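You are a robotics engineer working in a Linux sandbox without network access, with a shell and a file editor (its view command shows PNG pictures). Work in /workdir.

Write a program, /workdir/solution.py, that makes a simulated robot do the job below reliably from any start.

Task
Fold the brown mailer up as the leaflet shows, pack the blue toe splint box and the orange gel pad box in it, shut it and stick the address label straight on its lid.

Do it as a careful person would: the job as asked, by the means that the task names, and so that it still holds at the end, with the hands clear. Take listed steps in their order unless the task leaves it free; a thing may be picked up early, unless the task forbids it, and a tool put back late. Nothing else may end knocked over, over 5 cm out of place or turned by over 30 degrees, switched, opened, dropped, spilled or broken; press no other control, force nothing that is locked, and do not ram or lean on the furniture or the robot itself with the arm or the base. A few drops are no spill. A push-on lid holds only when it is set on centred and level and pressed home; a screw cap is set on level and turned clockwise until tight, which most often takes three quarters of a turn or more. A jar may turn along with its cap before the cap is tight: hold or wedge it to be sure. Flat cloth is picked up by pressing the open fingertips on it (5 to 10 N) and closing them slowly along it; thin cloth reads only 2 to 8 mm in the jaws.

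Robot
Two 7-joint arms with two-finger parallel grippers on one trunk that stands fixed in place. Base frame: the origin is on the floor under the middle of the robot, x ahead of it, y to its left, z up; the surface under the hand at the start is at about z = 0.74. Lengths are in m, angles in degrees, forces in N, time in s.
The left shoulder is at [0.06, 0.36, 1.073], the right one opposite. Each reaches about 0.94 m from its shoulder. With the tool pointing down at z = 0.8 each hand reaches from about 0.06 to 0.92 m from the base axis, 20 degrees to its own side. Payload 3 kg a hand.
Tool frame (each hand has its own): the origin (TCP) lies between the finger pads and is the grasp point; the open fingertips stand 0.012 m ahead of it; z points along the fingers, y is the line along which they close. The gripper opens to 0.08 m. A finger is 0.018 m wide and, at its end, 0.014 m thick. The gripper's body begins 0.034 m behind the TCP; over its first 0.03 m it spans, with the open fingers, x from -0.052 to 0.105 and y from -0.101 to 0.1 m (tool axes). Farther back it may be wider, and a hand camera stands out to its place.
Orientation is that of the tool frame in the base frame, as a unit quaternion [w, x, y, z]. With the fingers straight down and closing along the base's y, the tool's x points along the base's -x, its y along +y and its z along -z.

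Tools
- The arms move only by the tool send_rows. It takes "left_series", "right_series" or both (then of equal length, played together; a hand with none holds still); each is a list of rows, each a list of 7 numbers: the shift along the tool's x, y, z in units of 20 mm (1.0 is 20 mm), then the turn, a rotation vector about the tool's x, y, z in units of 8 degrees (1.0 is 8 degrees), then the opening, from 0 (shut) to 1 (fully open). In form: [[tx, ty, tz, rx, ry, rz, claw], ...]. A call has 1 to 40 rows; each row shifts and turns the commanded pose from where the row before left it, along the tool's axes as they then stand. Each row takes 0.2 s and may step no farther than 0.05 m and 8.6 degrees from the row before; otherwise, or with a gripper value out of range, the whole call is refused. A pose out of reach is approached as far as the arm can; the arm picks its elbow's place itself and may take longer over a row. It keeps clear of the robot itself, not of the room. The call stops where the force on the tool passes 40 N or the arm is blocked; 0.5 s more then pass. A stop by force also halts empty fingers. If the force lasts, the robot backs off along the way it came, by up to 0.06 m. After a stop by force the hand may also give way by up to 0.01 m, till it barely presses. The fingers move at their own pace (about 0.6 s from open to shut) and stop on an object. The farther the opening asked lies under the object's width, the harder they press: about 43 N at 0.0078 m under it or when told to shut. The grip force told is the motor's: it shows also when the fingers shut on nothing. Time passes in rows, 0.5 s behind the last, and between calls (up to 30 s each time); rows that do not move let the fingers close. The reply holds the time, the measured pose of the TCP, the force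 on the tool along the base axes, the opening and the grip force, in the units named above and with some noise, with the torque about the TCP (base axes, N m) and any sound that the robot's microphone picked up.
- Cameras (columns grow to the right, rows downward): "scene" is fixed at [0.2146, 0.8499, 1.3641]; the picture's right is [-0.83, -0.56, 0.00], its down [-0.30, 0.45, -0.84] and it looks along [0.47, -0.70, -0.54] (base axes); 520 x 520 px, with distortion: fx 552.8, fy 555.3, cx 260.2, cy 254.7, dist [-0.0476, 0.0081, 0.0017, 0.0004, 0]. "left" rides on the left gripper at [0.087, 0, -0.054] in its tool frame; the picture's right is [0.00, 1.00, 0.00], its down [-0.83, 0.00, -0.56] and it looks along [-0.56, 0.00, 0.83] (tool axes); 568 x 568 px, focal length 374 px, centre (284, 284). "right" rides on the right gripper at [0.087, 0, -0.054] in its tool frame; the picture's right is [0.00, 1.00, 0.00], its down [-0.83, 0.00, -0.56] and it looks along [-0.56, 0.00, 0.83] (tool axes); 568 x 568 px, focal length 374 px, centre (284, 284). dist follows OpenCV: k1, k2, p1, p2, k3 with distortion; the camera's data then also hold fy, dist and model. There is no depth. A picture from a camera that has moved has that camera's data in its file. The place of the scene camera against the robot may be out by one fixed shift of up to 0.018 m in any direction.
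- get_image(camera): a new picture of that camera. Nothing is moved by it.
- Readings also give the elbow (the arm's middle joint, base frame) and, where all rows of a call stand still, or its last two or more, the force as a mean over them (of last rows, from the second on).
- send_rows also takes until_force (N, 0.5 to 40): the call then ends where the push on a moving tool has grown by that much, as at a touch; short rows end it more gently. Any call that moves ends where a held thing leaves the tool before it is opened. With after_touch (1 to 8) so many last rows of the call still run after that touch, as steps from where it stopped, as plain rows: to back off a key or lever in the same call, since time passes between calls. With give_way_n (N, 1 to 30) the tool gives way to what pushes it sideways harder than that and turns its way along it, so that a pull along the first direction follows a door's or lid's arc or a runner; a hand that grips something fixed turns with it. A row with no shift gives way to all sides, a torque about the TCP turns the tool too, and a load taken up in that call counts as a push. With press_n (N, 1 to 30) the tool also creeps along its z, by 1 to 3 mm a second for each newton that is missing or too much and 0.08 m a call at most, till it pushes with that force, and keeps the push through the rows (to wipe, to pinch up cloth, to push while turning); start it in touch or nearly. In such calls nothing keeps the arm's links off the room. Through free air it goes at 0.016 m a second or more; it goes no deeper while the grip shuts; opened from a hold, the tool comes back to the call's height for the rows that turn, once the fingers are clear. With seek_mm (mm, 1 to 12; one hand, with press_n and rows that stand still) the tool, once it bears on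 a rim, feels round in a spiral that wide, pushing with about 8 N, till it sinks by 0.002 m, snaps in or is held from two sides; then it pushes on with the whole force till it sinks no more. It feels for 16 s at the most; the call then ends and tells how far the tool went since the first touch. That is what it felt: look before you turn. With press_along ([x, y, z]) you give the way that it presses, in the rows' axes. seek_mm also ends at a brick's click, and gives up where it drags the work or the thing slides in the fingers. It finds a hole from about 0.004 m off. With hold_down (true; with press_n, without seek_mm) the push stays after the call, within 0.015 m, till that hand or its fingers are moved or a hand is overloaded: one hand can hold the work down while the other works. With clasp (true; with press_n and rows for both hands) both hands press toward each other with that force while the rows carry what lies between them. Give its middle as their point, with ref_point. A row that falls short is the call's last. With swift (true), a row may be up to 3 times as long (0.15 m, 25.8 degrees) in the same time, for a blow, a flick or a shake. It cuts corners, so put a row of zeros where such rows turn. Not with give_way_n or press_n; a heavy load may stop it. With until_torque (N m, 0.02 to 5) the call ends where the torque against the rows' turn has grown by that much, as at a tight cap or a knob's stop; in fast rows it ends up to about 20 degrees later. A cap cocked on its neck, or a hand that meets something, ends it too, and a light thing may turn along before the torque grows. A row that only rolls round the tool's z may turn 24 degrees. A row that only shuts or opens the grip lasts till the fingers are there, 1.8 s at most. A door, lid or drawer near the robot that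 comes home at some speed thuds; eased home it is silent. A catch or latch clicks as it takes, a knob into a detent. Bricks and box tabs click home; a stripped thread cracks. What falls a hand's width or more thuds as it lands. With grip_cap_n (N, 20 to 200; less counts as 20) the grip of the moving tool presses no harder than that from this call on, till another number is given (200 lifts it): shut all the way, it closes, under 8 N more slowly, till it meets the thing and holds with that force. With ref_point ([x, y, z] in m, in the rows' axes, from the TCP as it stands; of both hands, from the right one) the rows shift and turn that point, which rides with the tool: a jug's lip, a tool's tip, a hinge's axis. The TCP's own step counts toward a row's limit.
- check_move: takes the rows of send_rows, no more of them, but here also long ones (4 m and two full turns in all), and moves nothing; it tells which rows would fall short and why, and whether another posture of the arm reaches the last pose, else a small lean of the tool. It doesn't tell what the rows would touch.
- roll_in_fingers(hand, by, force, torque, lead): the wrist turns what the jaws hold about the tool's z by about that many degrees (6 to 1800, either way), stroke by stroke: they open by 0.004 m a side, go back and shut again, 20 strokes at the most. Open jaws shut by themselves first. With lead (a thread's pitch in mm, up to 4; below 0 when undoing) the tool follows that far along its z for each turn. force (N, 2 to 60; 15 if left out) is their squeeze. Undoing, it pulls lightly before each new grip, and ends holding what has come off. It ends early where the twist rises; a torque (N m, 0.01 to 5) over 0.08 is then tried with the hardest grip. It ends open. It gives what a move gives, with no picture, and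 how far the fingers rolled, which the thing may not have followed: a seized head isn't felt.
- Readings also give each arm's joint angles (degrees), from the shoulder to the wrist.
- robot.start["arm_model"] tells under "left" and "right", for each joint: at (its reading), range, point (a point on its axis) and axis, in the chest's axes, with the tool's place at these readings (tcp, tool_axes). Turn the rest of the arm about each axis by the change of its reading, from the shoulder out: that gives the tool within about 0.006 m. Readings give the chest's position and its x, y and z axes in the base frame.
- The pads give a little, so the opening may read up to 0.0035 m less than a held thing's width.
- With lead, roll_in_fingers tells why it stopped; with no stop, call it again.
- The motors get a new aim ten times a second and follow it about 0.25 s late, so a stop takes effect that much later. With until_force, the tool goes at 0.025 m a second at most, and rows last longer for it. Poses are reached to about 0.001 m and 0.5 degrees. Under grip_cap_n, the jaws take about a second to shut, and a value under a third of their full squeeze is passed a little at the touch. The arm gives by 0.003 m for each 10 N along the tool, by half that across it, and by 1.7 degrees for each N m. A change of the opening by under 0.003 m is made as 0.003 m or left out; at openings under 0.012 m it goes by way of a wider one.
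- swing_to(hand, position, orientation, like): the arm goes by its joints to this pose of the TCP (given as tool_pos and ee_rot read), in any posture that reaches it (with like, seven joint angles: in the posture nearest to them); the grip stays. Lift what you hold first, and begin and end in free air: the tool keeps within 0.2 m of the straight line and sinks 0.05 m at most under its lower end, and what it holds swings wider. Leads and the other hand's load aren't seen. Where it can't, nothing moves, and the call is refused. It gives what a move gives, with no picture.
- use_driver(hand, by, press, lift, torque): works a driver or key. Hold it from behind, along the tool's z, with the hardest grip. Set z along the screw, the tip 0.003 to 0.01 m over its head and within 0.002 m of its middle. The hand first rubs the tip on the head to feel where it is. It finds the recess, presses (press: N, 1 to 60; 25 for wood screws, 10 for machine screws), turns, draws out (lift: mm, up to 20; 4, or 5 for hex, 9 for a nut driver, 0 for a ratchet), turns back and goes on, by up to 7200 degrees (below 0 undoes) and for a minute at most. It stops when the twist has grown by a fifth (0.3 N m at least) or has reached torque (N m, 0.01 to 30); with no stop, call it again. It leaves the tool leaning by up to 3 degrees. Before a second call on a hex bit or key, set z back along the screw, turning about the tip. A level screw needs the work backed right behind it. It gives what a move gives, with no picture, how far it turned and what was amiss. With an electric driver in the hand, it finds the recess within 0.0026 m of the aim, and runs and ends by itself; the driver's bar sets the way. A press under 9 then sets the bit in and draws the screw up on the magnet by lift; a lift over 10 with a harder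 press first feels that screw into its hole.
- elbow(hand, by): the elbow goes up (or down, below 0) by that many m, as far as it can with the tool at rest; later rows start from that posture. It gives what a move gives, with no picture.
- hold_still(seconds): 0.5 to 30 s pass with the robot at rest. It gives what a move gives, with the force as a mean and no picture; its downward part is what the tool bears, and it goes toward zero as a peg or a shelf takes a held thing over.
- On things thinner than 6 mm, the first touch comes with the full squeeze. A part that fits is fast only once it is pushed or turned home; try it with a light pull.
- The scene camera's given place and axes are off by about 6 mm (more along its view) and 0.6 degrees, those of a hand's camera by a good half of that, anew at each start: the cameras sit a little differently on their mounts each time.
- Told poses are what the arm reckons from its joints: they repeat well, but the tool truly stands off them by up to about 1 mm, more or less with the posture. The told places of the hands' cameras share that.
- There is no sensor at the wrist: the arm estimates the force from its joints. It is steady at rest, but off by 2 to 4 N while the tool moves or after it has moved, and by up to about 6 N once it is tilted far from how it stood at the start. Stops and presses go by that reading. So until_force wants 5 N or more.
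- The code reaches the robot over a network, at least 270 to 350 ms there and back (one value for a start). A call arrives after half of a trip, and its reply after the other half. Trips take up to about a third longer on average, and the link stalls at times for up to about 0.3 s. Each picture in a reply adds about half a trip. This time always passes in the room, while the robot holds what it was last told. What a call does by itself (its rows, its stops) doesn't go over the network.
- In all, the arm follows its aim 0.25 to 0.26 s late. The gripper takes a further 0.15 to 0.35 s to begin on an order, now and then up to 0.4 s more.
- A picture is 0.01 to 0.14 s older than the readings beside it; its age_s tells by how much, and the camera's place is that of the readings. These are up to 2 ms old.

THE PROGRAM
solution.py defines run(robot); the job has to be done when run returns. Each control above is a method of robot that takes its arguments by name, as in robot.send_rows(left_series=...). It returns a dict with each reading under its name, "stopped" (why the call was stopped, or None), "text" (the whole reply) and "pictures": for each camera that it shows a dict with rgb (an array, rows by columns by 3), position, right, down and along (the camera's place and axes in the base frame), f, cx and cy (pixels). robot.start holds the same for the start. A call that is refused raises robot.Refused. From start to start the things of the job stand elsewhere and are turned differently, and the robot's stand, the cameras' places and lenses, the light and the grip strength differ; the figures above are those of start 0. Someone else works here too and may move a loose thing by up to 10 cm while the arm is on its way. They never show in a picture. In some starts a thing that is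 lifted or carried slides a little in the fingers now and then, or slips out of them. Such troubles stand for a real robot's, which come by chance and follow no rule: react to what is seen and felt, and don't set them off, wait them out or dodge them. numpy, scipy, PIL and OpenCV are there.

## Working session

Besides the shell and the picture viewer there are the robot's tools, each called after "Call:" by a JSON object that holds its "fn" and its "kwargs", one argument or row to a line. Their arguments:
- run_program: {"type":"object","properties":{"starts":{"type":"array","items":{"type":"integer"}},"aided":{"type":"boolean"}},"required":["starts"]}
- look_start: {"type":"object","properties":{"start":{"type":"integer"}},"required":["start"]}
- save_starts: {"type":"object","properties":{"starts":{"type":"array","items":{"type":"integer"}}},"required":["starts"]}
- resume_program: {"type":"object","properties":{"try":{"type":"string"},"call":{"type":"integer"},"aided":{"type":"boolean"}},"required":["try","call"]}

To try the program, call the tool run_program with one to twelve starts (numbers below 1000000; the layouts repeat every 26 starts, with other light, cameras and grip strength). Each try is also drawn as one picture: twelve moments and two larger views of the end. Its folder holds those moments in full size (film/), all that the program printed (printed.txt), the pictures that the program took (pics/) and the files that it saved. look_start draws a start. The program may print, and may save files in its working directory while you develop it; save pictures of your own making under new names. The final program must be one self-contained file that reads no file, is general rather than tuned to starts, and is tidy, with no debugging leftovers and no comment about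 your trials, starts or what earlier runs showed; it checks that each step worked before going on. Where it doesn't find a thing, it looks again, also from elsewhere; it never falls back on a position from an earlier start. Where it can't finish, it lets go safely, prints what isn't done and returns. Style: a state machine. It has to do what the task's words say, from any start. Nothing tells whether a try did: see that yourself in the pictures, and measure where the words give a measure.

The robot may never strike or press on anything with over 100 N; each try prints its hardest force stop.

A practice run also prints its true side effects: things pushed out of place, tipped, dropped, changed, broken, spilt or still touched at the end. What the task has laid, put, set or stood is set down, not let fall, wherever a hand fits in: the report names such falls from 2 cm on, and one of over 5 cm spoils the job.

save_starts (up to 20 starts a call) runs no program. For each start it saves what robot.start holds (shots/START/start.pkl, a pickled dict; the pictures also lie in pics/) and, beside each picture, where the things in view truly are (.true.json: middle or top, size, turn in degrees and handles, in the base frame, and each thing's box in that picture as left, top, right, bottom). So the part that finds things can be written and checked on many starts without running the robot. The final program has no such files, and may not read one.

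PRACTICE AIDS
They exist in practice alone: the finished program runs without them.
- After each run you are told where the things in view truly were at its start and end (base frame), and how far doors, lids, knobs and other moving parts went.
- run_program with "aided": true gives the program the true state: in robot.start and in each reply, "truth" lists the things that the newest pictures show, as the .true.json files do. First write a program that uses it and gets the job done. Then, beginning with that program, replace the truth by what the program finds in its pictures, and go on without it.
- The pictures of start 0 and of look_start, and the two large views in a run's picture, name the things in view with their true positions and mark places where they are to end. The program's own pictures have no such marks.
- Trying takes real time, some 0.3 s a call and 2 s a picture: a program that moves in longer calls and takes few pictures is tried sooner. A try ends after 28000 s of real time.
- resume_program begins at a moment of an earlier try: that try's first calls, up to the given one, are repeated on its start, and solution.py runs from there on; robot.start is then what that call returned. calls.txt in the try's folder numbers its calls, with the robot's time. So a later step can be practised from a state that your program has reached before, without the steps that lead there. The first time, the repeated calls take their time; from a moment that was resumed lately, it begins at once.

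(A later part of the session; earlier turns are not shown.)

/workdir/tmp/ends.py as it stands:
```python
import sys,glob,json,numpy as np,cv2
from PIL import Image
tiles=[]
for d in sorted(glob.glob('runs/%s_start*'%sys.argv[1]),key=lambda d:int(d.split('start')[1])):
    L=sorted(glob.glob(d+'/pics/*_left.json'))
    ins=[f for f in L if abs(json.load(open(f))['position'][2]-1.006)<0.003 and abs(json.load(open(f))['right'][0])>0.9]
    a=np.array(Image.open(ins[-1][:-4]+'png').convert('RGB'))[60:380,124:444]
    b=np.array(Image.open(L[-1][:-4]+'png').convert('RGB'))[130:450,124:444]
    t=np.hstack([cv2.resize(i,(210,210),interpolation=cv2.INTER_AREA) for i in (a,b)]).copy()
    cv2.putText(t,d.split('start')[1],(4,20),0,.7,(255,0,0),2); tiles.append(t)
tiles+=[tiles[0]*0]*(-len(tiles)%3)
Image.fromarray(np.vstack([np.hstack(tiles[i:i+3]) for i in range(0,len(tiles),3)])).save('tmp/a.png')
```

```bash
cd /workdir && cat src/4_job.py
```

```text
# ---------------------------------------------------------------- the job

class State(Enum):
    SURVEY = 'find the things'
    CLEAR = 'move the two boxes out of the way'
    WINGS = 'crease the wings of the lid'
    TUCK = 'crease the tuck flap'
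    BACK_WALL = 'raise the back wall'
    FRONT_WALL = 'raise the front wall'
    LEFT_EARS = 'fold the left ears in'
    RIGHT_EARS = 'fold the right ears in'
    RIGHT_WALL = 'roll the right wall in'
    LEFT_WALL = 'roll the left wall in'
    PACK_BLUE = 'pack the toe splint box'
    PACK_ORANGE = 'pack the gel pad box'
    SHUT = 'shut the lid'
    LABEL = 'lay the label on the lid'
    DAB = 'press the label down'
    DONE = 'done'


TRIES = 4


def require(condition, trouble):
    if not condition:
        raise Setback(trouble)


class Job:
    """Each state looks, acts and checks, and returns the next one. After a Setback the hands
    are drawn clear and the state begins anew."""

    def __init__(self, robot):
        self.arms = Arms(robot)
        self.eyes = Eyes(self.arms)
        self.state, self.tries = State.SURVEY, 0
        self.table = self.mailer = None
        self.folding = {}           # the angles expected of the hinges that have been worked on since the last look
        self.taken_at = None        # the pose at which the left hand took the box that it carries
        self.aside = 0              # how far the mailer has been slid away from a box that lay too near it

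    def run(self):
        while self.state is not State.DONE and self.tries < TRIES:
            try:
                self.step()
            except (Setback, self.arms.robot.Refused) as trouble:
                print('Could not %s: %s.' % (self.state.value, trouble))
                self.tries += 1
                self.draw_clear()
        states = list(State)
        undone = [state.value for state in states[states.index(self.state):-1]]
        print('Not done: %s.' % '; '.join(undone) if undone else 'The mailer is packed, shut and labelled.')

    def step(self):
        if self.tries and self.table:
            self.watch()
        self.state, self.tries = getattr(self, self.state.name.lower())(), 0

    def draw_clear(self):
        """Sets down what is carried, opens the fingers and draws both hands back and then up."""
        arms = self.arms
        arms.bearing.clear()
        hands = sorted(HANDS, key=lambda hand: (arms.opening(hand) < 7, -arms.aim[hand].height))
        for rise, hand in itertools.product((False, True), hands):
            try:
                if hand == 'left' and self.taken_at:
                    self.put_down(self.taken_at, self.headroom())
                arms.aim[hand] = arms.measured(hand)
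                if arms.aim[hand].height < 195 and rise:
                    arms.move(hand, arms.aim[hand].above(200), 20)
                elif arms.aim[hand].height < 195:
                    arms.grip(hand, max(arms.opening(hand), 30), grip_cap_n=200)
                    arms.move(hand, arms.aim[hand].backed(60), 12)
            except (Setback, arms.robot.Refused) as trouble:
                print('The %s hand is not clear: %s.' % (hand, trouble))

    # ------------------------------------------------------------ looking

    def views_from(self, height=250, **poses):
        self.arms.travel(height, **poses)
        return self.eyes.views(list(poses))

    def scan(self):
        """Four views of the whole table, from other places at each new try."""
        dx, dy = 0.05 * ray(130 * self.tries) * bool(self.tries)
        return [view for x, left, right, spin in ((0.45, 0.35, -0.2, 0), (0.6, 0.33, -0.15, 60)) for view in
                self.views_from(left=overhead((x + dx, left + dy), 270, spin=spin),
                                right=overhead((x + dx, right + dy), 270, spin=-spin))]

    def look(self, views):
        found = track_mailer(views, self.mailer, self.folding)
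        require(found, 'the mailer is not in sight')
        self.mailer, self.folding = found, {}

    def retire(self, *hands):
        """Takes these hands, or both, to the places from which they watch the mailer."""
        arms = self.arms
        goals = {hand: lookout(hand, frame_of(self.mailer).at(0, PIVOT)) for hand in hands or HANDS}
        arms.release({hand: arms.aim[hand].above(self.headroom(arms.aim[hand], goal)) for hand, goal in goals.items()})
        for hand, goal in goals.items():
            arms.swing(hand, goal)

    def watch(self):
        """Looks at the mailer with both hands, if need be a second time from farther apart."""
        self.retire()
        views = self.eyes.views()
        try:
            self.look(views)
        except Setback:
            self.look(views + self.scan())

    def has_moved(self, views):
        """Whether somebody has moved the mailer; if so, its new place is noted."""
        found = track_mailer(views, self.mailer, {})
        require(found, 'the mailer is not in sight')
        moved = apart(found, self.mailer) > 10 or abs(found['yaw'] - self.mailer['yaw']) > 4
        if moved:
            self.mailer = found
        return moved

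    def confirm(self, hand):
        require(not self.has_moved(self.eyes.views([hand])), 'the mailer has moved')

    def require_angle(self, hinge, low, high):
        name = hinge if isinstance(hinge, str) else hinge[0]
        require(low <= self.mailer[hinge] <= high, 'the %s stands at %.0f degrees' % (name, self.mailer[hinge]))

    def headroom(self, *poses):
        """A height at which the fingertips pass over the feeder and the mailer, or over its parts along these poses."""
        corners = np.vstack(MAILER.solids(self.mailer))
        if poses:
            line = np.linspace(poses[0].tip, poses[-1].tip, 12)
            corners = corners[cdist(corners[:, :2], line[:, :2]).min(1) < 0.15]
        return max(120, (corners[:, 2].max(initial=0) - TABLE) * 1000 + 45)

    def survey(self):
        views = self.scan()
        mailer = search(MAILER, views, [view.brown for view in views], {'x': 620, 'y': 60, 'yaw': 0}, 264, 180, 12)
        middle = frame_of(mailer).at(0, PIVOT)
        across = self.views_from(**{hand: lookout(hand, middle, 0.14) for hand in HANDS})
        behind = self.views_from(200, **{hand: overhead((0.68, middle[1] + 0.15 * sense), 200, spin=-150 * sense)
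                                         for hand, sense in OUTWARD.items()})
        every = views + across + behind
        masks = [view.brown for view in every]
        mailer, _ = fit(MAILER, every, masks, mailer, ROUGH, (24, 12))
        self.mailer, share = fit(MAILER, every, masks, mailer, ROUGH, (12, 6, 4, 3), self.eyes.mount)
        require(share > 0.7, 'the mailer is not in sight')
        edge = table_edge(views[:2] + across, 0, np.arange(0.3, 0.56, 0.001), np.arange(-0.4, 0.5, 0.004))
        require(edge, "the table's front edge is not in sight")
        left = table_edge(views[2:3], 1, np.arange(0.5, 0.95, 0.002), np.arange(edge + 0.03, edge + 0.6, 0.004))
        require(left, "the table's left edge is not in sight")
        table = Table(edge, left)
        table.things = {name: find_good(views[::2], name, table.bounds) or find_good(every, name, table.bounds)
                        for name in GOODS}
        table.things['feeder'] = find_feeder(views[1::2], table.bounds)
        for name, state in table.things.items():
            require(state, 'the %s box is not in sight' % name)
        table.choose_lane()
        self.table = table
        return State.CLEAR

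    # ------------------------------------------------------------ the two boxes

    def locate(self, name):
        """Hovers over a box till it is seen right below the left hand. Returns whether that came about."""
        things, bounds = self.table.things, self.table.bounds
        for _ in range(4):
            before, hover = things[name], grasp_pose(things[name], 80)
            views = self.views_from(self.headroom(), left=hover.above(self.headroom(hover)))
            found = find_good(views, name, bounds)
            if not found:
                found = find_good(self.scan(), name, bounds)
                self.retire('right')
            if not found:
                break
            things[name] = found
            if apart(found, before) < 25:
                return True
        return False

    def find(self, name):
        require(self.locate(name), 'the %s box is not in sight' % name)

    def pick(self, name):
        arms, state = self.arms, self.table.things[name]
        room = min(clearance(other, size, border(state, GOODS[name])).min() for other, size in self.table.others(name))
        grasp = grasp_pose(state, 76 if room > 35 else 62)
        arms.travel(0, left=grasp.above(120))
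        arms.feel('left', grasp.raised(35))
        require(lies_at(*self.eyes.views(['left']), name, state), 'the %s box has moved' % name)
        arms.feel('left', grasp)
        arms.grip('left', 0, grip_cap_n=20)
        require(abs(arms.opening('left') + 1.5 - GOODS[name][1]) < 4, 'the %s box is not in the fingers' % name)
        self.taken_at = arms.aim['left']
        self.carry(name, self.taken_at.raised(30))

    def carry(self, name, keys, step=20):
        self.arms.move('left', keys, step)
        if self.arms.opening('left') < GOODS[name][1] - 8:
            self.taken_at = None
            raise Setback('the %s box slipped out of the fingers' % name)

    def put_down(self, pose, height):
        arms, self.taken_at = self.arms, None
        arms.travel(height, left=pose.but(gap=0).raised(12))
        arms.move('left', pose.but(gap=0), 4, until_force=8)
        arms.grip('left', 66, grip_cap_n=200)
        arms.lift('left', 40)

    def clear(self):
        table = self.table
        for name in sorted(GOODS, key=lambda name: -table.things[name]['y']):
            if table.in_the_way(name, table.things[name]) > -15:
                self.find(name)
            if table.in_the_way(name, table.things[name]) > 0:
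                spot = table.parking(name, self.mailer)
                self.pick(name)
                self.carry(name, grasp_pose(spot, 0).raised(30))
                table.things[name] = spot
                self.put_down(grasp_pose(spot, 0), 0)
                self.find(name)
                require(table.in_the_way(name, table.things[name]) < 15, 'the %s box is still in the way' % name)
        return State.WINGS

    # ------------------------------------------------------------ the flat blank

    def place(self, goal, slack=1):
        """Drags the blank to goal and returns its frame there."""
        for _ in range(12):
            frame = frame_of(self.mailer, goal.side)
            off = [*(goal.centre - frame.centre)[:2] * 1000, wrap(goal.yaw - frame.yaw)]
            if (np.abs(off) < slack * np.array([3.5, 10, 1.5])).all():
                return frame
            self.drag(*self.table.plan_drag(self.mailer, goal))
        raise Setback('the mailer does not come to its place')

    def drag(self, end, hand, u):
        """One stroke toward end, with the open fingers pressed on the card while the other hand watches."""
        arms, watcher = self.arms, other(hand)
        frames = glide(frame_of(self.mailer), end, 6, 1.8, PIVOT)
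        frames = [frame for frame in frames if abs(frame.yaw - frames[0].yaw) < 101]
        spots, way = np.array([frame.at(u, 0) for frame in frames]), frames[-1].yaw - frames[0].yaw
        first = frames[0].pose((u, 0, 9), 90 if 'back' in self.mailer else 0, gap=78)
        outermost = max([*spots, frames[-1].at(0, PIVOT)], key=lambda spot: spot[1] * OUTWARD[watcher])
        near = np.linalg.norm(arms.aim[hand].tip - first.tip) < 0.06
        arms.travel(30 if near else self.headroom(), **{
            hand: first.but(spin=wrap(first.spin, SPIN_MID[hand] - way / 2, 180)),
            watcher: lookout(watcher, (frames[-1].at(0, PIVOT)[0], outermost[1]))})
        arms.press(hand, 21, 6)
        if not near:
            self.confirm(watcher)
        pressed, last = arms.aim[hand], spots[-1] - spots[-2]
        spots[-1] += 0.0025 * last / (np.linalg.norm(last) + 1e-4)        # the arm and the pads give a little
        self.slide(hand, [pressed.but(tip=spot + UP * pressed.height / 1000,
                                      spin=pressed.spin + 1.06 * (frame.yaw - frames[0].yaw))
                          for spot, frame in zip(spots[1:], frames[1:])], frames[1:])
        arms.lift(hand, 30)
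        self.look(self.eyes.views([watcher]))

    def slide(self, hand, poses, frames):
        """Takes the mailer along through its frames, and notes how far it has come even if the hand is stopped."""
        try:
            self.arms.move(hand, poses)
        finally:
            reached = cdist([self.arms.aim[hand].tip], [pose.tip for pose in poses]).argmin()
            self.mailer.update(state_of(frames[reached]))

    def approach(self, hand, keys):
        """The keys, led by a pose above the first to which the hand can swing from its lookout."""
        start = lookout(hand, frame_of(self.mailer).at(0, PIVOT))
        return [keys[0].above(self.headroom(start, keys[0]))] + keys

    def pin(self, hand, pose, force, work):
        """Holds the blank down with one hand, checks its place with the other and takes that to its work."""
        arms, work = self.arms, self.approach(other(hand), work)
        self.retire()
        arms.enter(hand, self.approach(hand, [pose]), work)
        arms.move(hand, [pose.raised(50), pose], 25)
        arms.press(hand, force, 6)
        self.confirm(other(hand))
        arms.enter(other(hand), work)

    def crease(self, hand, hold, pose_at, length, deep, seconds, rest):
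        """While the other hand presses at hold, gets under an overhanging flap and bends it to deep,
        so that it springs back to the angle in rest."""
        arms, outside, last = self.arms, pose_at(-16, length + 12), pose_at(60)
        self.pin(other(hand), hold, 21, [outside] + arc(pose_at, -16, deep, 20) + [last, last.above(120)])
        arms.move(hand, outside.raised(32))
        arms.feel(hand, outside)
        arms.move(hand, pose_at(-16), 12)
        self.folding = rest
        arms.move(hand, arc(pose_at, -16, deep))
        arms.wait(seconds)
        arms.move(hand, arc(pose_at, deep, 60))
        arms.lift(other(hand), 30)
        self.watch()

    def wings(self):
        for side in (1, -1):
            angle = self.mailer.get(('wing', side), 0)
            if angle < 79:
                frame = self.place(self.table.station(155, 90, side), 1.6)
                worker, holder = hands_of(frame)
                hold = frame.pose((-44, 113, 10), 180, (-15 * (holder == 'right'), 0), 44)
                self.crease(worker, hold, partial(wing_pose, frame), 51, 151 if angle > 50 else 145, 5,
                            {('wing', side): 86})
        for side in (1, -1):
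            self.require_angle(('wing', side), 79, 100)
        return State.TUCK

    def tuck(self):
< truncated lines 315-385 >
...ess + 0.7, what + ' is not in the fingers')

    def way_out(self, pinch):
        return [pinch.backed(50), pinch.backed(50).above(self.headroom(pinch)).but(lean=(0, 0))]

    def let_go(self, hand):
        self.retire(other(hand))
        self.arms.grip(hand, 34)
        self.arms.move(hand, self.way_out(self.arms.aim[hand]), 20)

    def hold(self, goal, work=None, lean=(0, 0)):
        """Pinches the front wall with the holding hand of goal and slides the mailer there by it,
        in a posture that leaves the other hand room for its work."""
        arms, (hand, worker), frame = self.arms, hands_of(goal), frame_of(self.mailer, goal.side)
        steps = glide(frame, Frame(goal.centre, wrap(goal.yaw, frame.yaw)), 15, 6)
        poses, pinch = [front_pinch(step, lean) for step in steps], frame.shifted(front_pinch(frame, lean, 34), v=-4)
        self.retire()
        arms.enter(hand, self.approach(hand, [pinch.backed(45)] + poses), work, self.way_out(poses[-1]))
        arms.move(hand, pinch.backed(45))
        self.confirm(worker)
        arms.move(hand, [pinch, front_pinch(frame, lean, 34)], 15)
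        self.pinch(hand, 'the front wall', CARD)
        self.slide(hand, poses, steps)
        require(arms.opening(hand) > CARD / 2, 'the front wall slipped out of the fingers')

    def fold_ears(self, side):
        arms, station = self.arms, self.table.station
        frame = station(110, -90, side) if side < 0 else station(80, -105, side, -30)
        holder, hand = hands_of(frame)
        ways = {ear: ear_paths(frame, ear) for ear in EAR_SWEEPS}
        self.hold(frame, sum(ways['front ear'], []), (-22, -4))       # leaning out, so that the ear clears the base
        self.folding = {(ear, side): 83 for ear in ways}
        for ear, (come, sweep, leave) in ways.items():
            if self.mailer.get((ear, side), 0) < (70 if self.tries > 1 else 58):
                arms.enter(hand, come + sweep + leave)
                arms.move(hand, come[1])
                arms.move(hand, sweep[0], 15)
                arms.move(hand, sweep[1:], 9)
                arms.wait(3 + 5 * self.tries)
                arms.move(hand, leave, 12)
                self.retire(hand)
        self.let_go(holder)
        self.watch()
        for ear in ways:
            self.require_angle((ear, side), 58, 180)

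    def left_ears(self):
        self.fold_ears(-1)
        return State.RIGHT_EARS

    def right_ears(self):
        self.fold_ears(1)
        return State.RIGHT_WALL

    def roll_wall(self, side):
        arms, station = self.arms, self.table.station
        frame = station(25, -90, side, 110) if side < 0 else station(80, -105, side)
        holder, hand = hands_of(frame)
        under, up, over, down = roll_paths(frame)
        out = [wall_pose(frame, 32, 34, 95), wall_pose(frame, 90, 34, 95), wall_pose(frame, 120, 34, 167)]
        way = [under[0].above(120), *under, *up, *over, *down, wall_pose(frame, 20, 34), *out]
        self.hold(frame, way, (-22, 0))
        arms.enter(hand, way)
        arms.move(hand, under[0])
        arms.feel(hand, under[1])
        arms.move(hand, under[2], 12)
        self.folding = {(panel, side): 90 for panel in ('outer', 'top', 'inner')}
        arms.move(hand, up)
        arms.move(hand, over, 6)
        arms.move(hand, down, 6, 5)
        latched = self.latch(hand, frame)
        arms.move(hand, out, 12)
        self.let_go(holder)
        self.watch()
        require(latched, 'the tabs of the wall did not click home')
        self.require_angle(('outer', side), 75, 105)

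    def latch(self, hand, frame):
        """Squeezes the double wall flat and bears down on it with the palm, while the fingers keep its tabs
        over their slots. Returns whether they have clicked home."""
        arms = self.arms
        arms.heard = ''
        for gap in (8.7, 8.3, 9, 8, 8.5):
            arms.move(hand, wall_pose(frame, 26, 34), 6)
            arms.grip(hand, 0)
            arms.wait(6)
            arms.grip(hand, 16)
            arms.send({hand: [wall_pose(frame, 26, gap)] * 4})
            arms.move(hand, arms.aim[hand].raised(-5), 3)
            for _ in range(11):
                missing = 33 - np.linalg.norm(arms.force(hand))
                if 'click' in arms.heard:
                    break
                if missing > 2 and arms.aim[hand].height > 5:
                    arms.move(hand, arms.aim[hand].raised(-min(missing / 4, 3)))
                else:
                    arms.wait(2)
            arms.move(hand, wall_pose(frame, 21, arms.aim[hand].gap), 4)
            arms.grip(hand, 34)
            if 'click' in arms.heard:
                arms.press(hand, 26, 2)
                arms.wait(3)
                arms.lift(hand, 12)
                return True
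        return False

    def right_wall(self):
        self.roll_wall(1)
        return State.LEFT_WALL

    def left_wall(self):
        self.roll_wall(-1)
        self.mailer['back'] = 90
        return State.PACK_BLUE

    # ------------------------------------------------------------ packing, shutting and labelling

    def bring(self, goal):
        """Slides the folded mailer to goal, unless it is there, and returns its frame."""
        frame = frame_of(self.mailer)
        if np.linalg.norm(goal.centre - frame.centre) > 0.015 or abs(wrap(goal.yaw - frame.yaw)) > 8:
            self.hold(goal.sided(-1))
            self.let_go('right')
            self.folding = {'lid': self.mailer['lid']}
            self.watch()
        return frame_of(self.mailer, goal.side)

    def packed(self, name, frame, under):
        """Whether the box is seen lying in the mailer."""
        x, y, _ = frame.at(0, 0)
        views = self.views_from(self.headroom(), left=frame.pose((30, -10, 200), 180, gap=80))
        return bool(find_good(views, name, (x - 0.04, x + 0.04, y - 0.05, y + 0.05), under))

    def make_room(self):
        """Slides the mailer away from a box that lies or leans beside it, and pushes one that hangs on its rim in."""
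        self.aside = 100
        frame = self.bring(self.table.station(90, -90, right=self.aside))
        self.arms.travel(self.headroom(), left=packing_pose(frame, -155, 0, 120, -12))
        self.arms.feel('left', packing_pose(frame, -155, 0, 68, -12))
        self.arms.move('left', packing_pose(frame, -62, 0, 68, -12), 5, until_force=12)
        self.arms.move('left', self.arms.aim['left'].backed(50))
        return frame

    def lay_flat(self, name, frame):
        """Tips the box over if it has come to stand or lean beside the mailer."""
        arms, spot = self.arms, frame.at(-240, 0)
        for heading in (75, 0, 40):
            views = [view for spin in (0, -90)
                     for view in self.views_from(self.headroom(), left=overhead(spot, 180, 0.14, spin))]
            middle = middle_of(views, name, spot)
            height = 0 if middle is None else frame.of(middle)[2]
            if height < 22:
                return
            start, end = (Frame(middle, heading).pose((u, 0, 1.1 * height), 180, gap=10) for u in (-62, 30))
            arms.travel(self.headroom(), left=start.above(125))
            arms.feel('left', start)
            arms.move('left', end, 5, until_force=12)
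            self.table.things[name] = state_of(Frame(end.tip, 90))

    def pack(self, name, under):
        """Lays a box in the mailer, on the height under. It comes in from the side, below the open lid."""
        arms, frame = self.arms, self.bring(self.table.station(90, -90, right=self.aside))
        if not self.locate(name) or apart(self.table.things[name], self.mailer) < 220:
            frame = self.make_room()
            if self.packed(name, frame, under):
                return
        if self.aside or self.tries:
            self.lay_flat(name, frame)
            self.find(name)
        self.pick(name)
        pose, (u, v, _) = partial(packing_pose, frame), frame.of(arms.aim['left'].tip)
        self.carry(name, [pose(min(u, -230), v, 42), pose(-210, 0, 45)])
        self.confirm('right')
        self.carry(name, [pose(-175, 0, 92, -12), pose(0, 0, 92, -12), pose(0, 2, max(42, under + 27), -8)], 36)
        arms.move('left', pose(0, 2, max(27, under + 12), -8), 5, until_force=10)
        self.taken_at = None
        arms.grip('left', GOODS[name][1] + 5.5, grip_cap_n=200)
        arms.move('left', [arms.aim['left'].backed(60), pose(-20, -35, 100).but(gap=60)], 15)
        require(self.packed(name, frame, under), 'the %s box is not in the mailer' % name)

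    def pack_blue(self):
        self.pack('blue', CARD)
        return State.PACK_ORANGE

    def pack_orange(self):
        self.pack('orange', CARD + GOODS['blue'][2])
        return State.SHUT

    def shut(self):
        """The left hand raises the lid and bends the tuck flap between its fingers, so that the flap
        goes in behind the front wall. The right hand holds the mailer till the lid is upright."""
        arms, slope, bent = self.arms, 90 + self.mailer['lid'], self.mailer['tuck'] - 5
        wide_open = slope < 90
        frame = self.bring(self.table.station(125, 0, -1)) if wide_open else frame_of(self.mailer, -1)
        pinch, first = side_pinch(frame, 24), straddle_pose(frame, slope, bent)
        come = self.approach('left', [first.backed(110), first.backed(35)])
        bend = [first] + [straddle_pose(frame, max(raised, min(slope, 128)), max(folded, bent)) for raised, folded in (
            (42, 52), (58, 57), (72, 62), (84, 72), (90, 88), (92, 104), (94, 126))]
        lower = [straddle_pose(frame, *key) for key in (
            (110, 126), (124, 126), (136, 126), (146, 124), (152, 122, 32), (157, 118, 29), (162, 112, 25))
            if key[0] > min(slope, 128)]
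        close = [lid_pose(frame, *key) for key in ((163, -14, 64), (167, -6, 66), (173, 4, 66), (180, 8, 66))]
        self.retire()
        if wide_open:
            arms.enter('right', self.approach('right', [pinch.backed(70), pinch]), come + bend, [pinch.backed(100)])
            arms.move('right', [pinch.backed(70), pinch.backed(45)])
            self.confirm('left')
            arms.feel('right', pinch)
            self.pinch('right', 'the side wall', 9)
        arms.enter('left', come + bend, after=lower + close)
        arms.move('left', come)
        self.folding = {'lid': 90, 'tuck': 90}
        arms.move('left', bend, 8)
        arms.wait(5 + 5 * self.tries)
        if wide_open:
            arms.grip('right', 20)
            arms.move('right', [pinch.backed(30), pinch.backed(100)], 25)
            arms.swing('right', lookout('right', frame.centre, 0.28))
        arms.move('left', lower, 5)
        arms.move('left', close, 4)
        arms.move('left', arms.aim['left'].raised(-6), 2)
        arms.wait(10)
        arms.move('left', arms.aim['left'].raised(30), 5)
        self.mailer.update({('wing', side): 90 for side in (1, -1)})
        self.watch()
        self.require_angle('lid', 84, 100)
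        return State.LABEL

    def find_label(self):
        table = self.table
        for back, spin in ((0.03, 0), (0.05, 40), (0.05, -40)):
            spot = frame_of(table.things['feeder']).at(0, -LABEL_OUT)
            views = self.views_from(200, right=overhead(spot, 200, back, spin))
            table.things['feeder'] = find_feeder(views, table.bounds) or find_feeder(self.scan()[1::2], table.bounds)
            require(table.things['feeder'], 'the feeder is not in sight')
            label = find_label(views, table.things['feeder'])
            if label:
                return frame_of(label)
        raise Setback('there is no label on the feeder')

    def label_on_lid(self):
        self.retire()
        views = self.eyes.views()
        self.look(views)
        return label_over_lid(views, frame_of(self.mailer), LID_HINGE[1])

    def take_label(self):
        """Takes the label in the way that the arm can follow best. Returns the skew and the side of the camera."""
        arms, label = self.arms, self.find_label()

        def keys(grasp):
            return sum([*taking_paths(label, *grasp), *laying_paths(frame_of(self.mailer), *grasp)], [])

        def merit(grasp):
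            return max([own for own, _ in arms.courses('right', keys(grasp))], default=-np.inf) - abs(grasp[0]) / 5
        grasp = max(itertools.product((0, 15, -15, 30, -30), (0, 180)), key=merit)
        reach, peel = taking_paths(label, *grasp)
        arms.enter('right', keys(grasp))
        arms.move('right', reach[:2], 20)
        arms.feel('right', reach[2])
        arms.move('right', peel[:1] * 4 + peel[1:3], 4)
        arms.move('right', peel[3])
        require(arms.opening('right') > 0.15, 'the label is not in the fingers')
        return grasp

    def label(self):
        """Sees how the label sits in the fingers, lays its far end on the lid and holds that while they let go."""
        if self.tries and self.label_on_lid():
            return State.DAB
        arms, (skew, camera) = self.arms, self.take_label()
        for _ in range(TRIES):
            frame = frame_of(self.mailer)
            hover, _, _ = laying_paths(frame, skew, camera)
            arms.move('right', hover)
            arms.enter('left', [lookout('left', frame.centre, 0.06), dab_pose(frame, 60, 90), dab_pose(frame, 30, 70)])
            views = self.eyes.views(['left'])
            if not track_mailer(views, self.mailer, {}):
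                self.retire('left')
                views = self.eyes.views(['left'])
            if not self.has_moved(views):
                break
        held = Frame(hover[1].tip, frame.yaw)
        seen = label_over_lid(views, Frame(held.at(0, LABEL_GRIP), frame.yaw), hover[1].height, -32, skew)
        label = frame_of(seen) if seen else Frame(held.at(0, LABEL_GRIP), frame.yaw)
        _, lower, leave = laying_paths(frame, skew + frame.yaw - label.yaw, camera, label.of(held.centre))
        arms.move('right', [lower[0].raised(12), lower[0]], 12)
        arms.move('right', lower[1:], 3)
        arms.move('left', [dab_pose(frame, 90, 150), dab_pose(frame, 60, 90), dab_pose(frame, 34, 70)], 15)
        arms.press('left', 9, 6)
        arms.move('right', leave[:4], 3)
        arms.move('right', leave[4:])
        arms.lift('left', 15)
        return State.DAB

    def dab(self):
        arms, frame = self.arms, frame_of(self.mailer)
        arms.travel(70, left=dab_pose(frame, 32, 75))
        for v in range(32, -41, -12):
            arms.move('left', dab_pose(frame, v, 70), 10)
            arms.press('left', 12, 7)
            arms.lift('left', 14)
        self.retire('left')
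        arms.move('right', arms.aim['right'].above(240))
        label = self.label_on_lid()
        require(label, 'the label is not seen on the lid')
        require(apart(label, self.mailer) < 15, 'the label is not in the middle of the lid')
        require(abs(label['yaw'] - self.mailer['yaw']) < 4, 'the label is not straight')
        return State.DONE


def run(robot):
    Job(robot).run()
```

```bash
cd /workdir && sed -i 's/-1.006)<0.003/-1.006)<0.008/' tmp/ends.py && python3 tmp/ends.py 093 && cat src/1_motion.py
```

```text
"""Folds a roll-end mailer, packs two small boxes in it, shuts it and labels its lid.

Places in the base frame are in m. Places in the frame of a thing (u, v, w) are in mm;
the mailer's u runs along its front wall, its v toward the lid and its w up from the table.
A flat flap can only be lifted where it overhangs the table, so the mailer is turned from
step to step to bring the next flap over the front edge.
"""
import itertools
from enum import Enum
from functools import partial

import cv2
import numpy as np
from scipy.ndimage import map_coordinates
from scipy.optimize import least_squares
from scipy.spatial.distance import cdist
from scipy.spatial.transform import Rotation

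TABLE = 0.74
HANDS = ('left', 'right')
OUTWARD = {'left': 1, 'right': -1}
SHOULDER = {'left': np.array([0.06, 0.36]), 'right': np.array([0.06, -0.36])}
SPIN_MID = {'left': -60, 'right': 60}       # middle of the range in which each wrist turns
UP = np.array([0, 0, 1.0])


class Setback(Exception):
    """A step did not work out and is to be tried again."""


class OutOfReach(Setback):
    """The arm could not take a pose."""


# ---------------------------------------------------------------- geometry

def other(hand):
    return HANDS[hand == 'left']


def turn(degrees):
    return Rotation.from_rotvec(np.radians(degrees)).as_matrix()


def wrap(angle, middle=0, period=360):
    return (angle - middle + period / 2) % period - period / 2 + middle


def ray(angle):
    return np.array([np.cos(np.radians(angle)), np.sin(np.radians(angle))])


def oblong(u0, u1, v0, v1):
    return [(u0, v0), (u1, v0), (u1, v1), (u0, v1)]


class Pose:
    """A hand: the point between its fingertips, its spin about the vertical (0 with the camera
    toward the robot), its lean (degrees toward x and y) and the gap of its fingers (mm)."""

    def __init__(self, tip, spin, lean=(0, 0), gap=0):
        self.tip, self.spin, self.lean, self.gap = np.array(tip, float), spin, np.array(lean, float), gap
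        self.axes = turn([-lean[1], lean[0], 0]) @ turn([0, 0, spin]) @ np.diag([-1.0, 1, -1])
        self.tcp = self.tip - 0.012 * self.axes[:, 2]

    def but(self, **changes):
        return Pose(**{'tip': self.tip, 'spin': self.spin, 'lean': self.lean, 'gap': self.gap, **changes})

    def raised(self, mm):
        return self.but(tip=self.tip + UP * mm / 1000)

    def above(self, height):
        return self.raised(max(0, height - self.height))

    def backed(self, mm):
        return self.but(tip=self.tip - self.axes[:, 2] * mm / 1000)

    def matches(self, pose):
        return np.linalg.norm(self.tip - pose.tip) < 0.003 and abs(self.axes - pose.axes).max() < 0.02

    def points(self, mm):
        return self.tcp + np.asarray(mm) @ self.axes.T / 1000

    @property
    def height(self):
        return (self.tip[2] - TABLE) * 1000


def between(a, b, step=30, swing=8):
    """Poses from a (left out) to b, at most step mm and swing degrees apart."""
    angle = np.hypot(b.spin - a.spin, np.linalg.norm(b.lean - a.lean))
    count = max(1, int(np.ceil(max(np.linalg.norm(b.tip - a.tip) * 1000 / step, angle / swing))))
    return [Pose(a.tip + (b.tip - a.tip) * k, a.spin + (b.spin - a.spin) * k,
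                 a.lean + (b.lean - a.lean) * k, a.gap + (b.gap - a.gap) * k)
            for k in np.arange(1, count + 1) / count]


def arc(pose_at, start, end, step=8):
    return [pose_at(a) for a in np.linspace(start, end, max(1, int(np.ceil(abs(end - start) / step))) + 1)[1:]]


class Frame:
    """The frame of a thing on the table; with side -1 its u is mirrored."""

    def __init__(self, centre, yaw, side=1):
        self.centre, self.yaw, self.side = np.array([centre[0], centre[1], TABLE]), yaw, side
        self.axes = turn([0, 0, yaw]) @ np.diag([side, 1.0, 1])

    def at(self, u, v, w=0):
        return self.centre + self.axes @ np.array([u, v, w]) / 1000

    def of(self, point):
        return (point - self.centre) @ self.axes * 1000

    def sided(self, side):
        return Frame(self.centre, self.yaw, side)

    def pose(self, tip, camera, lean=(0, 0), gap=0, contact=(0, 0, 0)):
        """camera: the direction in which the hand's camera stands out;
        contact: the point of the fingers (tool axes, from their tips) that is put at tip."""
        x = self.axes[:2, :2] @ ray(camera)
        pose = Pose(self.at(*tip), np.degrees(np.arctan2(-x[1], -x[0])), self.axes[:2, :2] @ np.array(lean, float), gap)
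        return pose.but(tip=pose.tip - pose.axes @ (np.array(contact) * [1, self.side, 1]) / 1000)

    def shifted(self, pose, u=0, v=0, w=0):
        return pose.but(tip=pose.tip + self.at(u, v, w) - self.centre)


# The hand as balls (x, y, z, radius in tool axes): body, camera, cable block, wrist and fingers.
HAND_BALLS = np.array([(0, y, z, 30) for y in range(-81, 82, 27) for z in (-56, -82)]
                      + [(95, 0, -66, 26), (55, 0, -83, 16), (-41, 0, -63, 26), (0, 58, -132, 38)]
                      + [(0, 0, z, 50) for z in range(-260, -129, 43)] + [(0, 0, -12, 26)], float)


def hand_balls(tcp, axes):
    return np.c_[tcp * 1000 + HAND_BALLS[:, :3] @ axes.T, HAND_BALLS[:, 3]]


def gap_between(a, b):
    """The gap (mm) between two sets of balls."""
    return (cdist(a[:, :3], b[:, :3]) - a[:, 3, None] - b[:, 3]).min()


def hand_gap(a, b):
    return gap_between(hand_balls(a.tcp, a.axes), hand_balls(b.tcp, b.axes))


class Joints:
    """The joints of an arm (degrees). The robot follows rows with as little motion of them as it can."""

    def __init__(self, start, hand):
        model, chest = start['arm_model'][hand], np.array(start['chest axes'])
        self.hand, self.zero, self.range = hand, np.array(model['at']), np.array(model['range'])
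        self.points = np.array([*model['point'], model['tcp']]) @ chest + start['chest position']
        self.axes, self.tool = np.array(model['axis']) @ chest, (np.array(model['tool_axes']) @ chest).T

    def links(self, angles):
        """The points of the joints and the TCP, the joints' axes and the tool's axes."""
        rotation, points, axes = np.eye(3), [self.points[0]], []
        for i, bend in enumerate(turn(self.axes * (angles - self.zero)[:, None])):
            axes.append(rotation @ self.axes[i])
            rotation = rotation @ bend
            points.append(points[-1] + rotation @ (self.points[i + 1] - self.points[i]))
        return np.array(points), np.array(axes), rotation @ self.tool

    def solve(self, angles, pose):
        """The posture for pose that the arm comes to from angles; None if there is none."""
        for _ in range(25):
            points, axes, tool = self.links(angles)
            error = np.r_[pose.tcp - points[7], 0.3 * Rotation.from_matrix(pose.axes @ tool.T).as_rotvec()]
            if np.linalg.norm(error) < 5e-4:
                return angles
            rates = np.c_[np.cross(axes, points[7] - points[:7]), 0.3 * axes]
            step = np.degrees(rates @ np.linalg.solve(rates.T @ rates + 1e-4 * np.eye(6), error))
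            angles = np.clip(angles + step * min(1, 12 / abs(step).max()), *self.range.T)
        return None

    def rough(self, pose, twist=0, roll=0, bend=50):
        """A first guess of the posture for pose, by the twist of the upper arm and the roll and bend of the wrist."""
        ahead, aside = pose.tcp[:2] - SHOULDER[self.hand]
        bearing = np.degrees(np.arctan2(-OUTWARD[self.hand] * aside, ahead))
        spin = OUTWARD[self.hand] * wrap(pose.spin, SPIN_MID[self.hand])
        return np.array([bearing - 0.8 * twist, 35 - pose.height / 7, twist, 130, roll, bend, bearing + spin - roll])

    def plain(self, pose):
        angles = self.solve(self.rough(pose), pose)
        return self.rough(pose) if angles is None else angles

    def courses(self, path):
        """The postures along a path from each way of taking its first pose, with a merit: a course
        is the better the farther it keeps from the joints' ends and the less it twists and whips."""
        courses = []
        for twist, wrist in itertools.product(range(-60, 73, 12), ((0, 30), (90, 25), (-90, 25), (0, -15))):
            way = [self.solve(self.rough(path[0], twist, *wrist), path[0])]
            if way[0] is None or abs(way[0][2]) > 70 or any(abs(way[0] - known[0]).max() < 7 for _, known in courses):
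                continue
            while len(way) <= len(path) and way[-1] is not None:
                way.append(self.solve(way[-1], path[len(way) - 1]))
            way = np.array([angles for angles in way if angles is not None])
            slack = min((way - self.range[:, 0]).min(), (self.range[:, 1] - way).min(), 15)
            whip = max(abs(np.diff(way, axis=0)).max(), 12) - 12
            courses.append((slack - whip - abs(way[0, 2]) / 6 - 50 * (len(path) + 1 - len(way)), way))
        return courses

    def balls(self, way):
        """The room that the forearm with the wrist takes in these postures, and that of the hand."""
        arm, hand = [], []
        for points, axes, tool in map(self.links, way):
            elbow, wrist, flange = points[3], points[4], points[7] - 0.207 * tool[:, 2]
            centres = [*np.linspace(elbow, wrist, 7)[:6], wrist + 0.03 * axes[5], wrist - 0.03 * axes[5], flange]
            arm.append(np.c_[np.array(centres) * 1000, [75] * 5 + [60] * 3 + [52]])
            hand.append(hand_balls(points[7], tool))
        return np.vstack(arm), np.vstack(hand)


# ---------------------------------------------------------------- motion

class Arms:
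    """Moves the hands along lists of poses and keeps track of where they were sent."""

    def __init__(self, robot):
        self.robot, self.reply = robot, robot.start
        self.bearing = set()        # hands that press on the work and must keep their aim
        self.heard = ''
        self.joints = {hand: Joints(robot.start, hand) for hand in HANDS}
        self.aim = {}
        for hand in HANDS:
            self.aim[hand] = self.measured(hand)

    def measured(self, hand):
        w, x, y, z = self.reply[hand + '_ee_rot']
        axes = Rotation.from_quat([x, y, z, w]).as_matrix()
        back = -axes[:, 2]
        tilt = max(np.hypot(back[0], back[1]), 1e-9)
        lean = back[:2] / tilt * np.degrees(np.arctan2(tilt, back[2]))
        camera = turn([lean[1], -lean[0], 0]) @ axes[:, 0]
        aim = self.aim.get(hand)
        spin = wrap(np.degrees(np.arctan2(-camera[1], -camera[0])), aim.spin if aim else SPIN_MID[hand])
        return Pose(self.reply[hand + '_tool_pos'] - 0.012 * back, spin, lean, aim.gap if aim else self.opening(hand))

    def force(self, hand):
        return np.array(self.reply[hand + '_force'])

    def opening(self, hand):
        return self.reply[hand + '_opening'] * 1000

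    def rows(self, hand, path):
        rows = []
        for a, b in zip([self.aim[hand]] + path, path):
            shift = a.axes.T @ (b.tcp - a.tcp) / 0.02
            swing = np.degrees(Rotation.from_matrix(a.axes.T @ b.axes).as_rotvec()) / 8
            rows.append([float(x) for x in (*shift, *swing, np.clip(b.gap / 80, 0, 1))])
        return rows

    def note(self, reply):
        self.reply = reply
        self.heard += str(reply.get('heard', ''))

    def send(self, paths, **options):
        """Plays the paths together. Returns False if until_force ended them early."""
        paths = {**{hand: [self.aim[hand]] for hand in self.bearing}, **paths}
        count = max(map(len, paths.values()))
        paths = {hand: path + path[-1:] * (count - len(path)) for hand, path in paths.items()}
        while count:
            part = {hand: path[:40] for hand, path in paths.items()}
            self.note(self.robot.send_rows(**{h + '_series': self.rows(h, p) for h, p in part.items()}, **options))
            short, stopped = any('reach' in key for key in self.reply), self.reply['stopped']
            for hand in part:
                self.aim[hand] = part[hand][-1]
                if short or stopped:
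                    self.aim[hand] = self.measured(hand)
            if short:
                raise OutOfReach('a pose was out of reach')
            if stopped and 'left the tool' in stopped:
                return self.send({h: self.rejoin(h, p) for h, p in paths.items()}, **options)
            if stopped and ('limit' in stopped or 'until_force' not in options):
                raise Setback('a hand was stopped: ' + stopped[:80])
            if stopped:
                return False
            paths = {hand: path[40:] for hand, path in paths.items()}
            count = max(0, count - 40)
        return True

    def rejoin(self, hand, path):
        """What is left of an interrupted path."""
        aim = self.aim[hand]
        nearest = int(np.argmin([np.linalg.norm(p.tip - aim.tip) + 1e-3 * abs(p.spin - aim.spin) for p in path]))
        return between(aim, path[nearest], 10) + path[nearest + 1:]

    def path(self, hand, keys, step=30, swing=8, start=None):
        path = [start or self.aim[hand]]
        for key in keys if isinstance(keys, list) else [keys]:
            path += between(path[-1], key.but(spin=wrap(key.spin, path[-1].spin)), step, swing)
        return path[1:]

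    def move(self, hand, keys, step=30, swing=8, **options):
        return self.send({hand: self.path(hand, keys, step, swing)}, **options)

    def routes(self, hand, goal, height):
        """Ways up to height, across and down: turning on the way, at its end, or at its start."""
        start, goal = self.aim[hand], goal.but(spin=wrap(goal.spin, SPIN_MID[hand]))
        a, b = start.above(height), goal.above(height)
        rise = between(start, a, 35) if a.height > start.height + 0.1 else []
        sink = between(b, goal, 25) if b.height > goal.height + 0.1 else []
        turning = [a.but(tip=b.tip), b.but(tip=a.tip)]
        return [rise + across + sink for across in
                [between(a, b, 40)] + [between(a, via, 40) + between(via, b, 40) for via in turning]]

    def travel(self, height, **goals):
        """Takes one hand or both to their goals by the quickest ways that keep them apart."""
        self.bearing -= set(goals)
        ways = [self.routes(h, goals[h], height) if h in goals else [[self.aim[h]]] for h in HANDS]
        plans = []
        for left, right in itertools.product(*ways):
            plans += [(left, right), ([self.aim['left']] * len(right) + left, right),
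                      (left, [self.aim['right']] * len(left) + right)][:3 if len(goals) == 2 else 1]
        enough = min(25, hand_gap(*self.aim.values()) - 2, hand_gap(ways[0][0][-1], ways[1][0][-1]) - 2)

        def merit(plan):
            count = max(map(len, plan))
            gap = min(hand_gap(*(path[min(i, len(path) - 1)] for path in plan)) for i in range(count))
            return min(gap, enough), -count
        self.send({hand: path for hand, path in zip(HANDS, max(plans, key=merit)) if hand in goals})

    def angles(self, hand):
        return np.array(self.reply[hand + '_joint angles'])

    def swing(self, hand, pose, angles=None):
        """Goes through free air by the joints, to pose in the posture nearest to angles, or in the plain one."""
        if angles is None:
            angles = self.joints[hand].plain(pose)
        if self.aim[hand].matches(pose) and abs(self.angles(hand) - angles).max() < 15:
            return
        try:
            self.note(self.robot.swing_to(hand=hand, position=pose.tcp.tolist(), like=angles.tolist(),
                                          orientation=np.roll(Rotation.from_matrix(pose.axes).as_quat(), 1).tolist()))
        except self.robot.Refused:
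            return self.travel(0, **{hand: pose})
        self.aim[hand] = pose.but(spin=wrap(pose.spin, SPIN_MID[hand]), gap=self.aim[hand].gap)
        self.aim[hand] = self.measured(hand)
        if self.reply['stopped']:
            raise Setback('the %s arm was stopped' % hand)

    def courses(self, hand, keys):
        return self.joints[hand].courses(keys[:1] + self.path(hand, keys[1:], 25, 8, keys[0]))

    def enter(self, hand, keys, work=None, after=()):
        """Swings the hand to the first of the keys, in a posture from which it can follow them and those after.
        The posture leaves the arms most room along the keys or, if the other hand has work ahead, during that."""
        def merit(pair):
            (own, _, (arm, fist)), (theirs, (other_arm, other_fist)) = pair
            room = min(gap_between(arm, np.vstack([other_arm, other_fist])), gap_between(fist, other_arm))
            return own + theirs + min(room, 70)
        partner, last = other(hand), len(self.path(hand, keys[1:], 25, 8, keys[0]))
        ours = [(own, way[0], self.joints[hand].balls(way[last::-2][:1 if work else None]))
                for own, way in self.courses(hand, [*keys, *after])]
        others = [(own, self.joints[partner].balls(way[::-2]))
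                  for own, way in (self.courses(partner, work) if work else [(0, [self.angles(partner)])])]
        if not (ours and others):
            raise OutOfReach('the work is out of reach')
        self.swing(hand, keys[0], max(itertools.product(ours, others), key=merit)[0][1])

    def release(self, tops):
        """Raises the hands to these poses and opens them."""
        self.bearing -= set(tops)
        if any(self.aim[hand].gap < 80 or not self.aim[hand].matches(top) for hand, top in tops.items()):
            self.send({hand: self.path(hand, [top, top.but(gap=80)]) for hand, top in tops.items()})

    def feel(self, hand, goal):
        """Goes slowly to a goal that should be free."""
        if not self.move(hand, goal, 5, until_force=12):
            raise Setback('the %s hand met something' % hand)

    def press(self, hand, force, clearance):
        """Bears down on the surface that lies clearance mm under the fingertips; the arm gives 1 mm for 3 N."""
        idle = self.force(hand)[2]
        self.bearing.add(hand)
        self.move(hand, self.aim[hand].raised(-clearance - force / 3), 2.5)
        for _ in range(4):
            missing = force - (self.force(hand)[2] - idle)
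            if abs(missing) < 3:
                break
            self.move(hand, self.aim[hand].raised(-missing / 3), 2.5)

    def lift(self, hand, mm):
        self.bearing.discard(hand)
        self.move(hand, [self.aim[hand].raised(12), self.aim[hand].raised(mm)], 20)
        actual = self.measured(hand)
        if np.linalg.norm(actual.tip - self.aim[hand].tip) > 0.0012:
            self.aim[hand] = actual

    def grip(self, hand, gap, **options):
        self.send({hand: [self.aim[hand].but(gap=gap)]}, **options)

    def wait(self, seconds):
        self.note(self.robot.hold_still(seconds=seconds))
```

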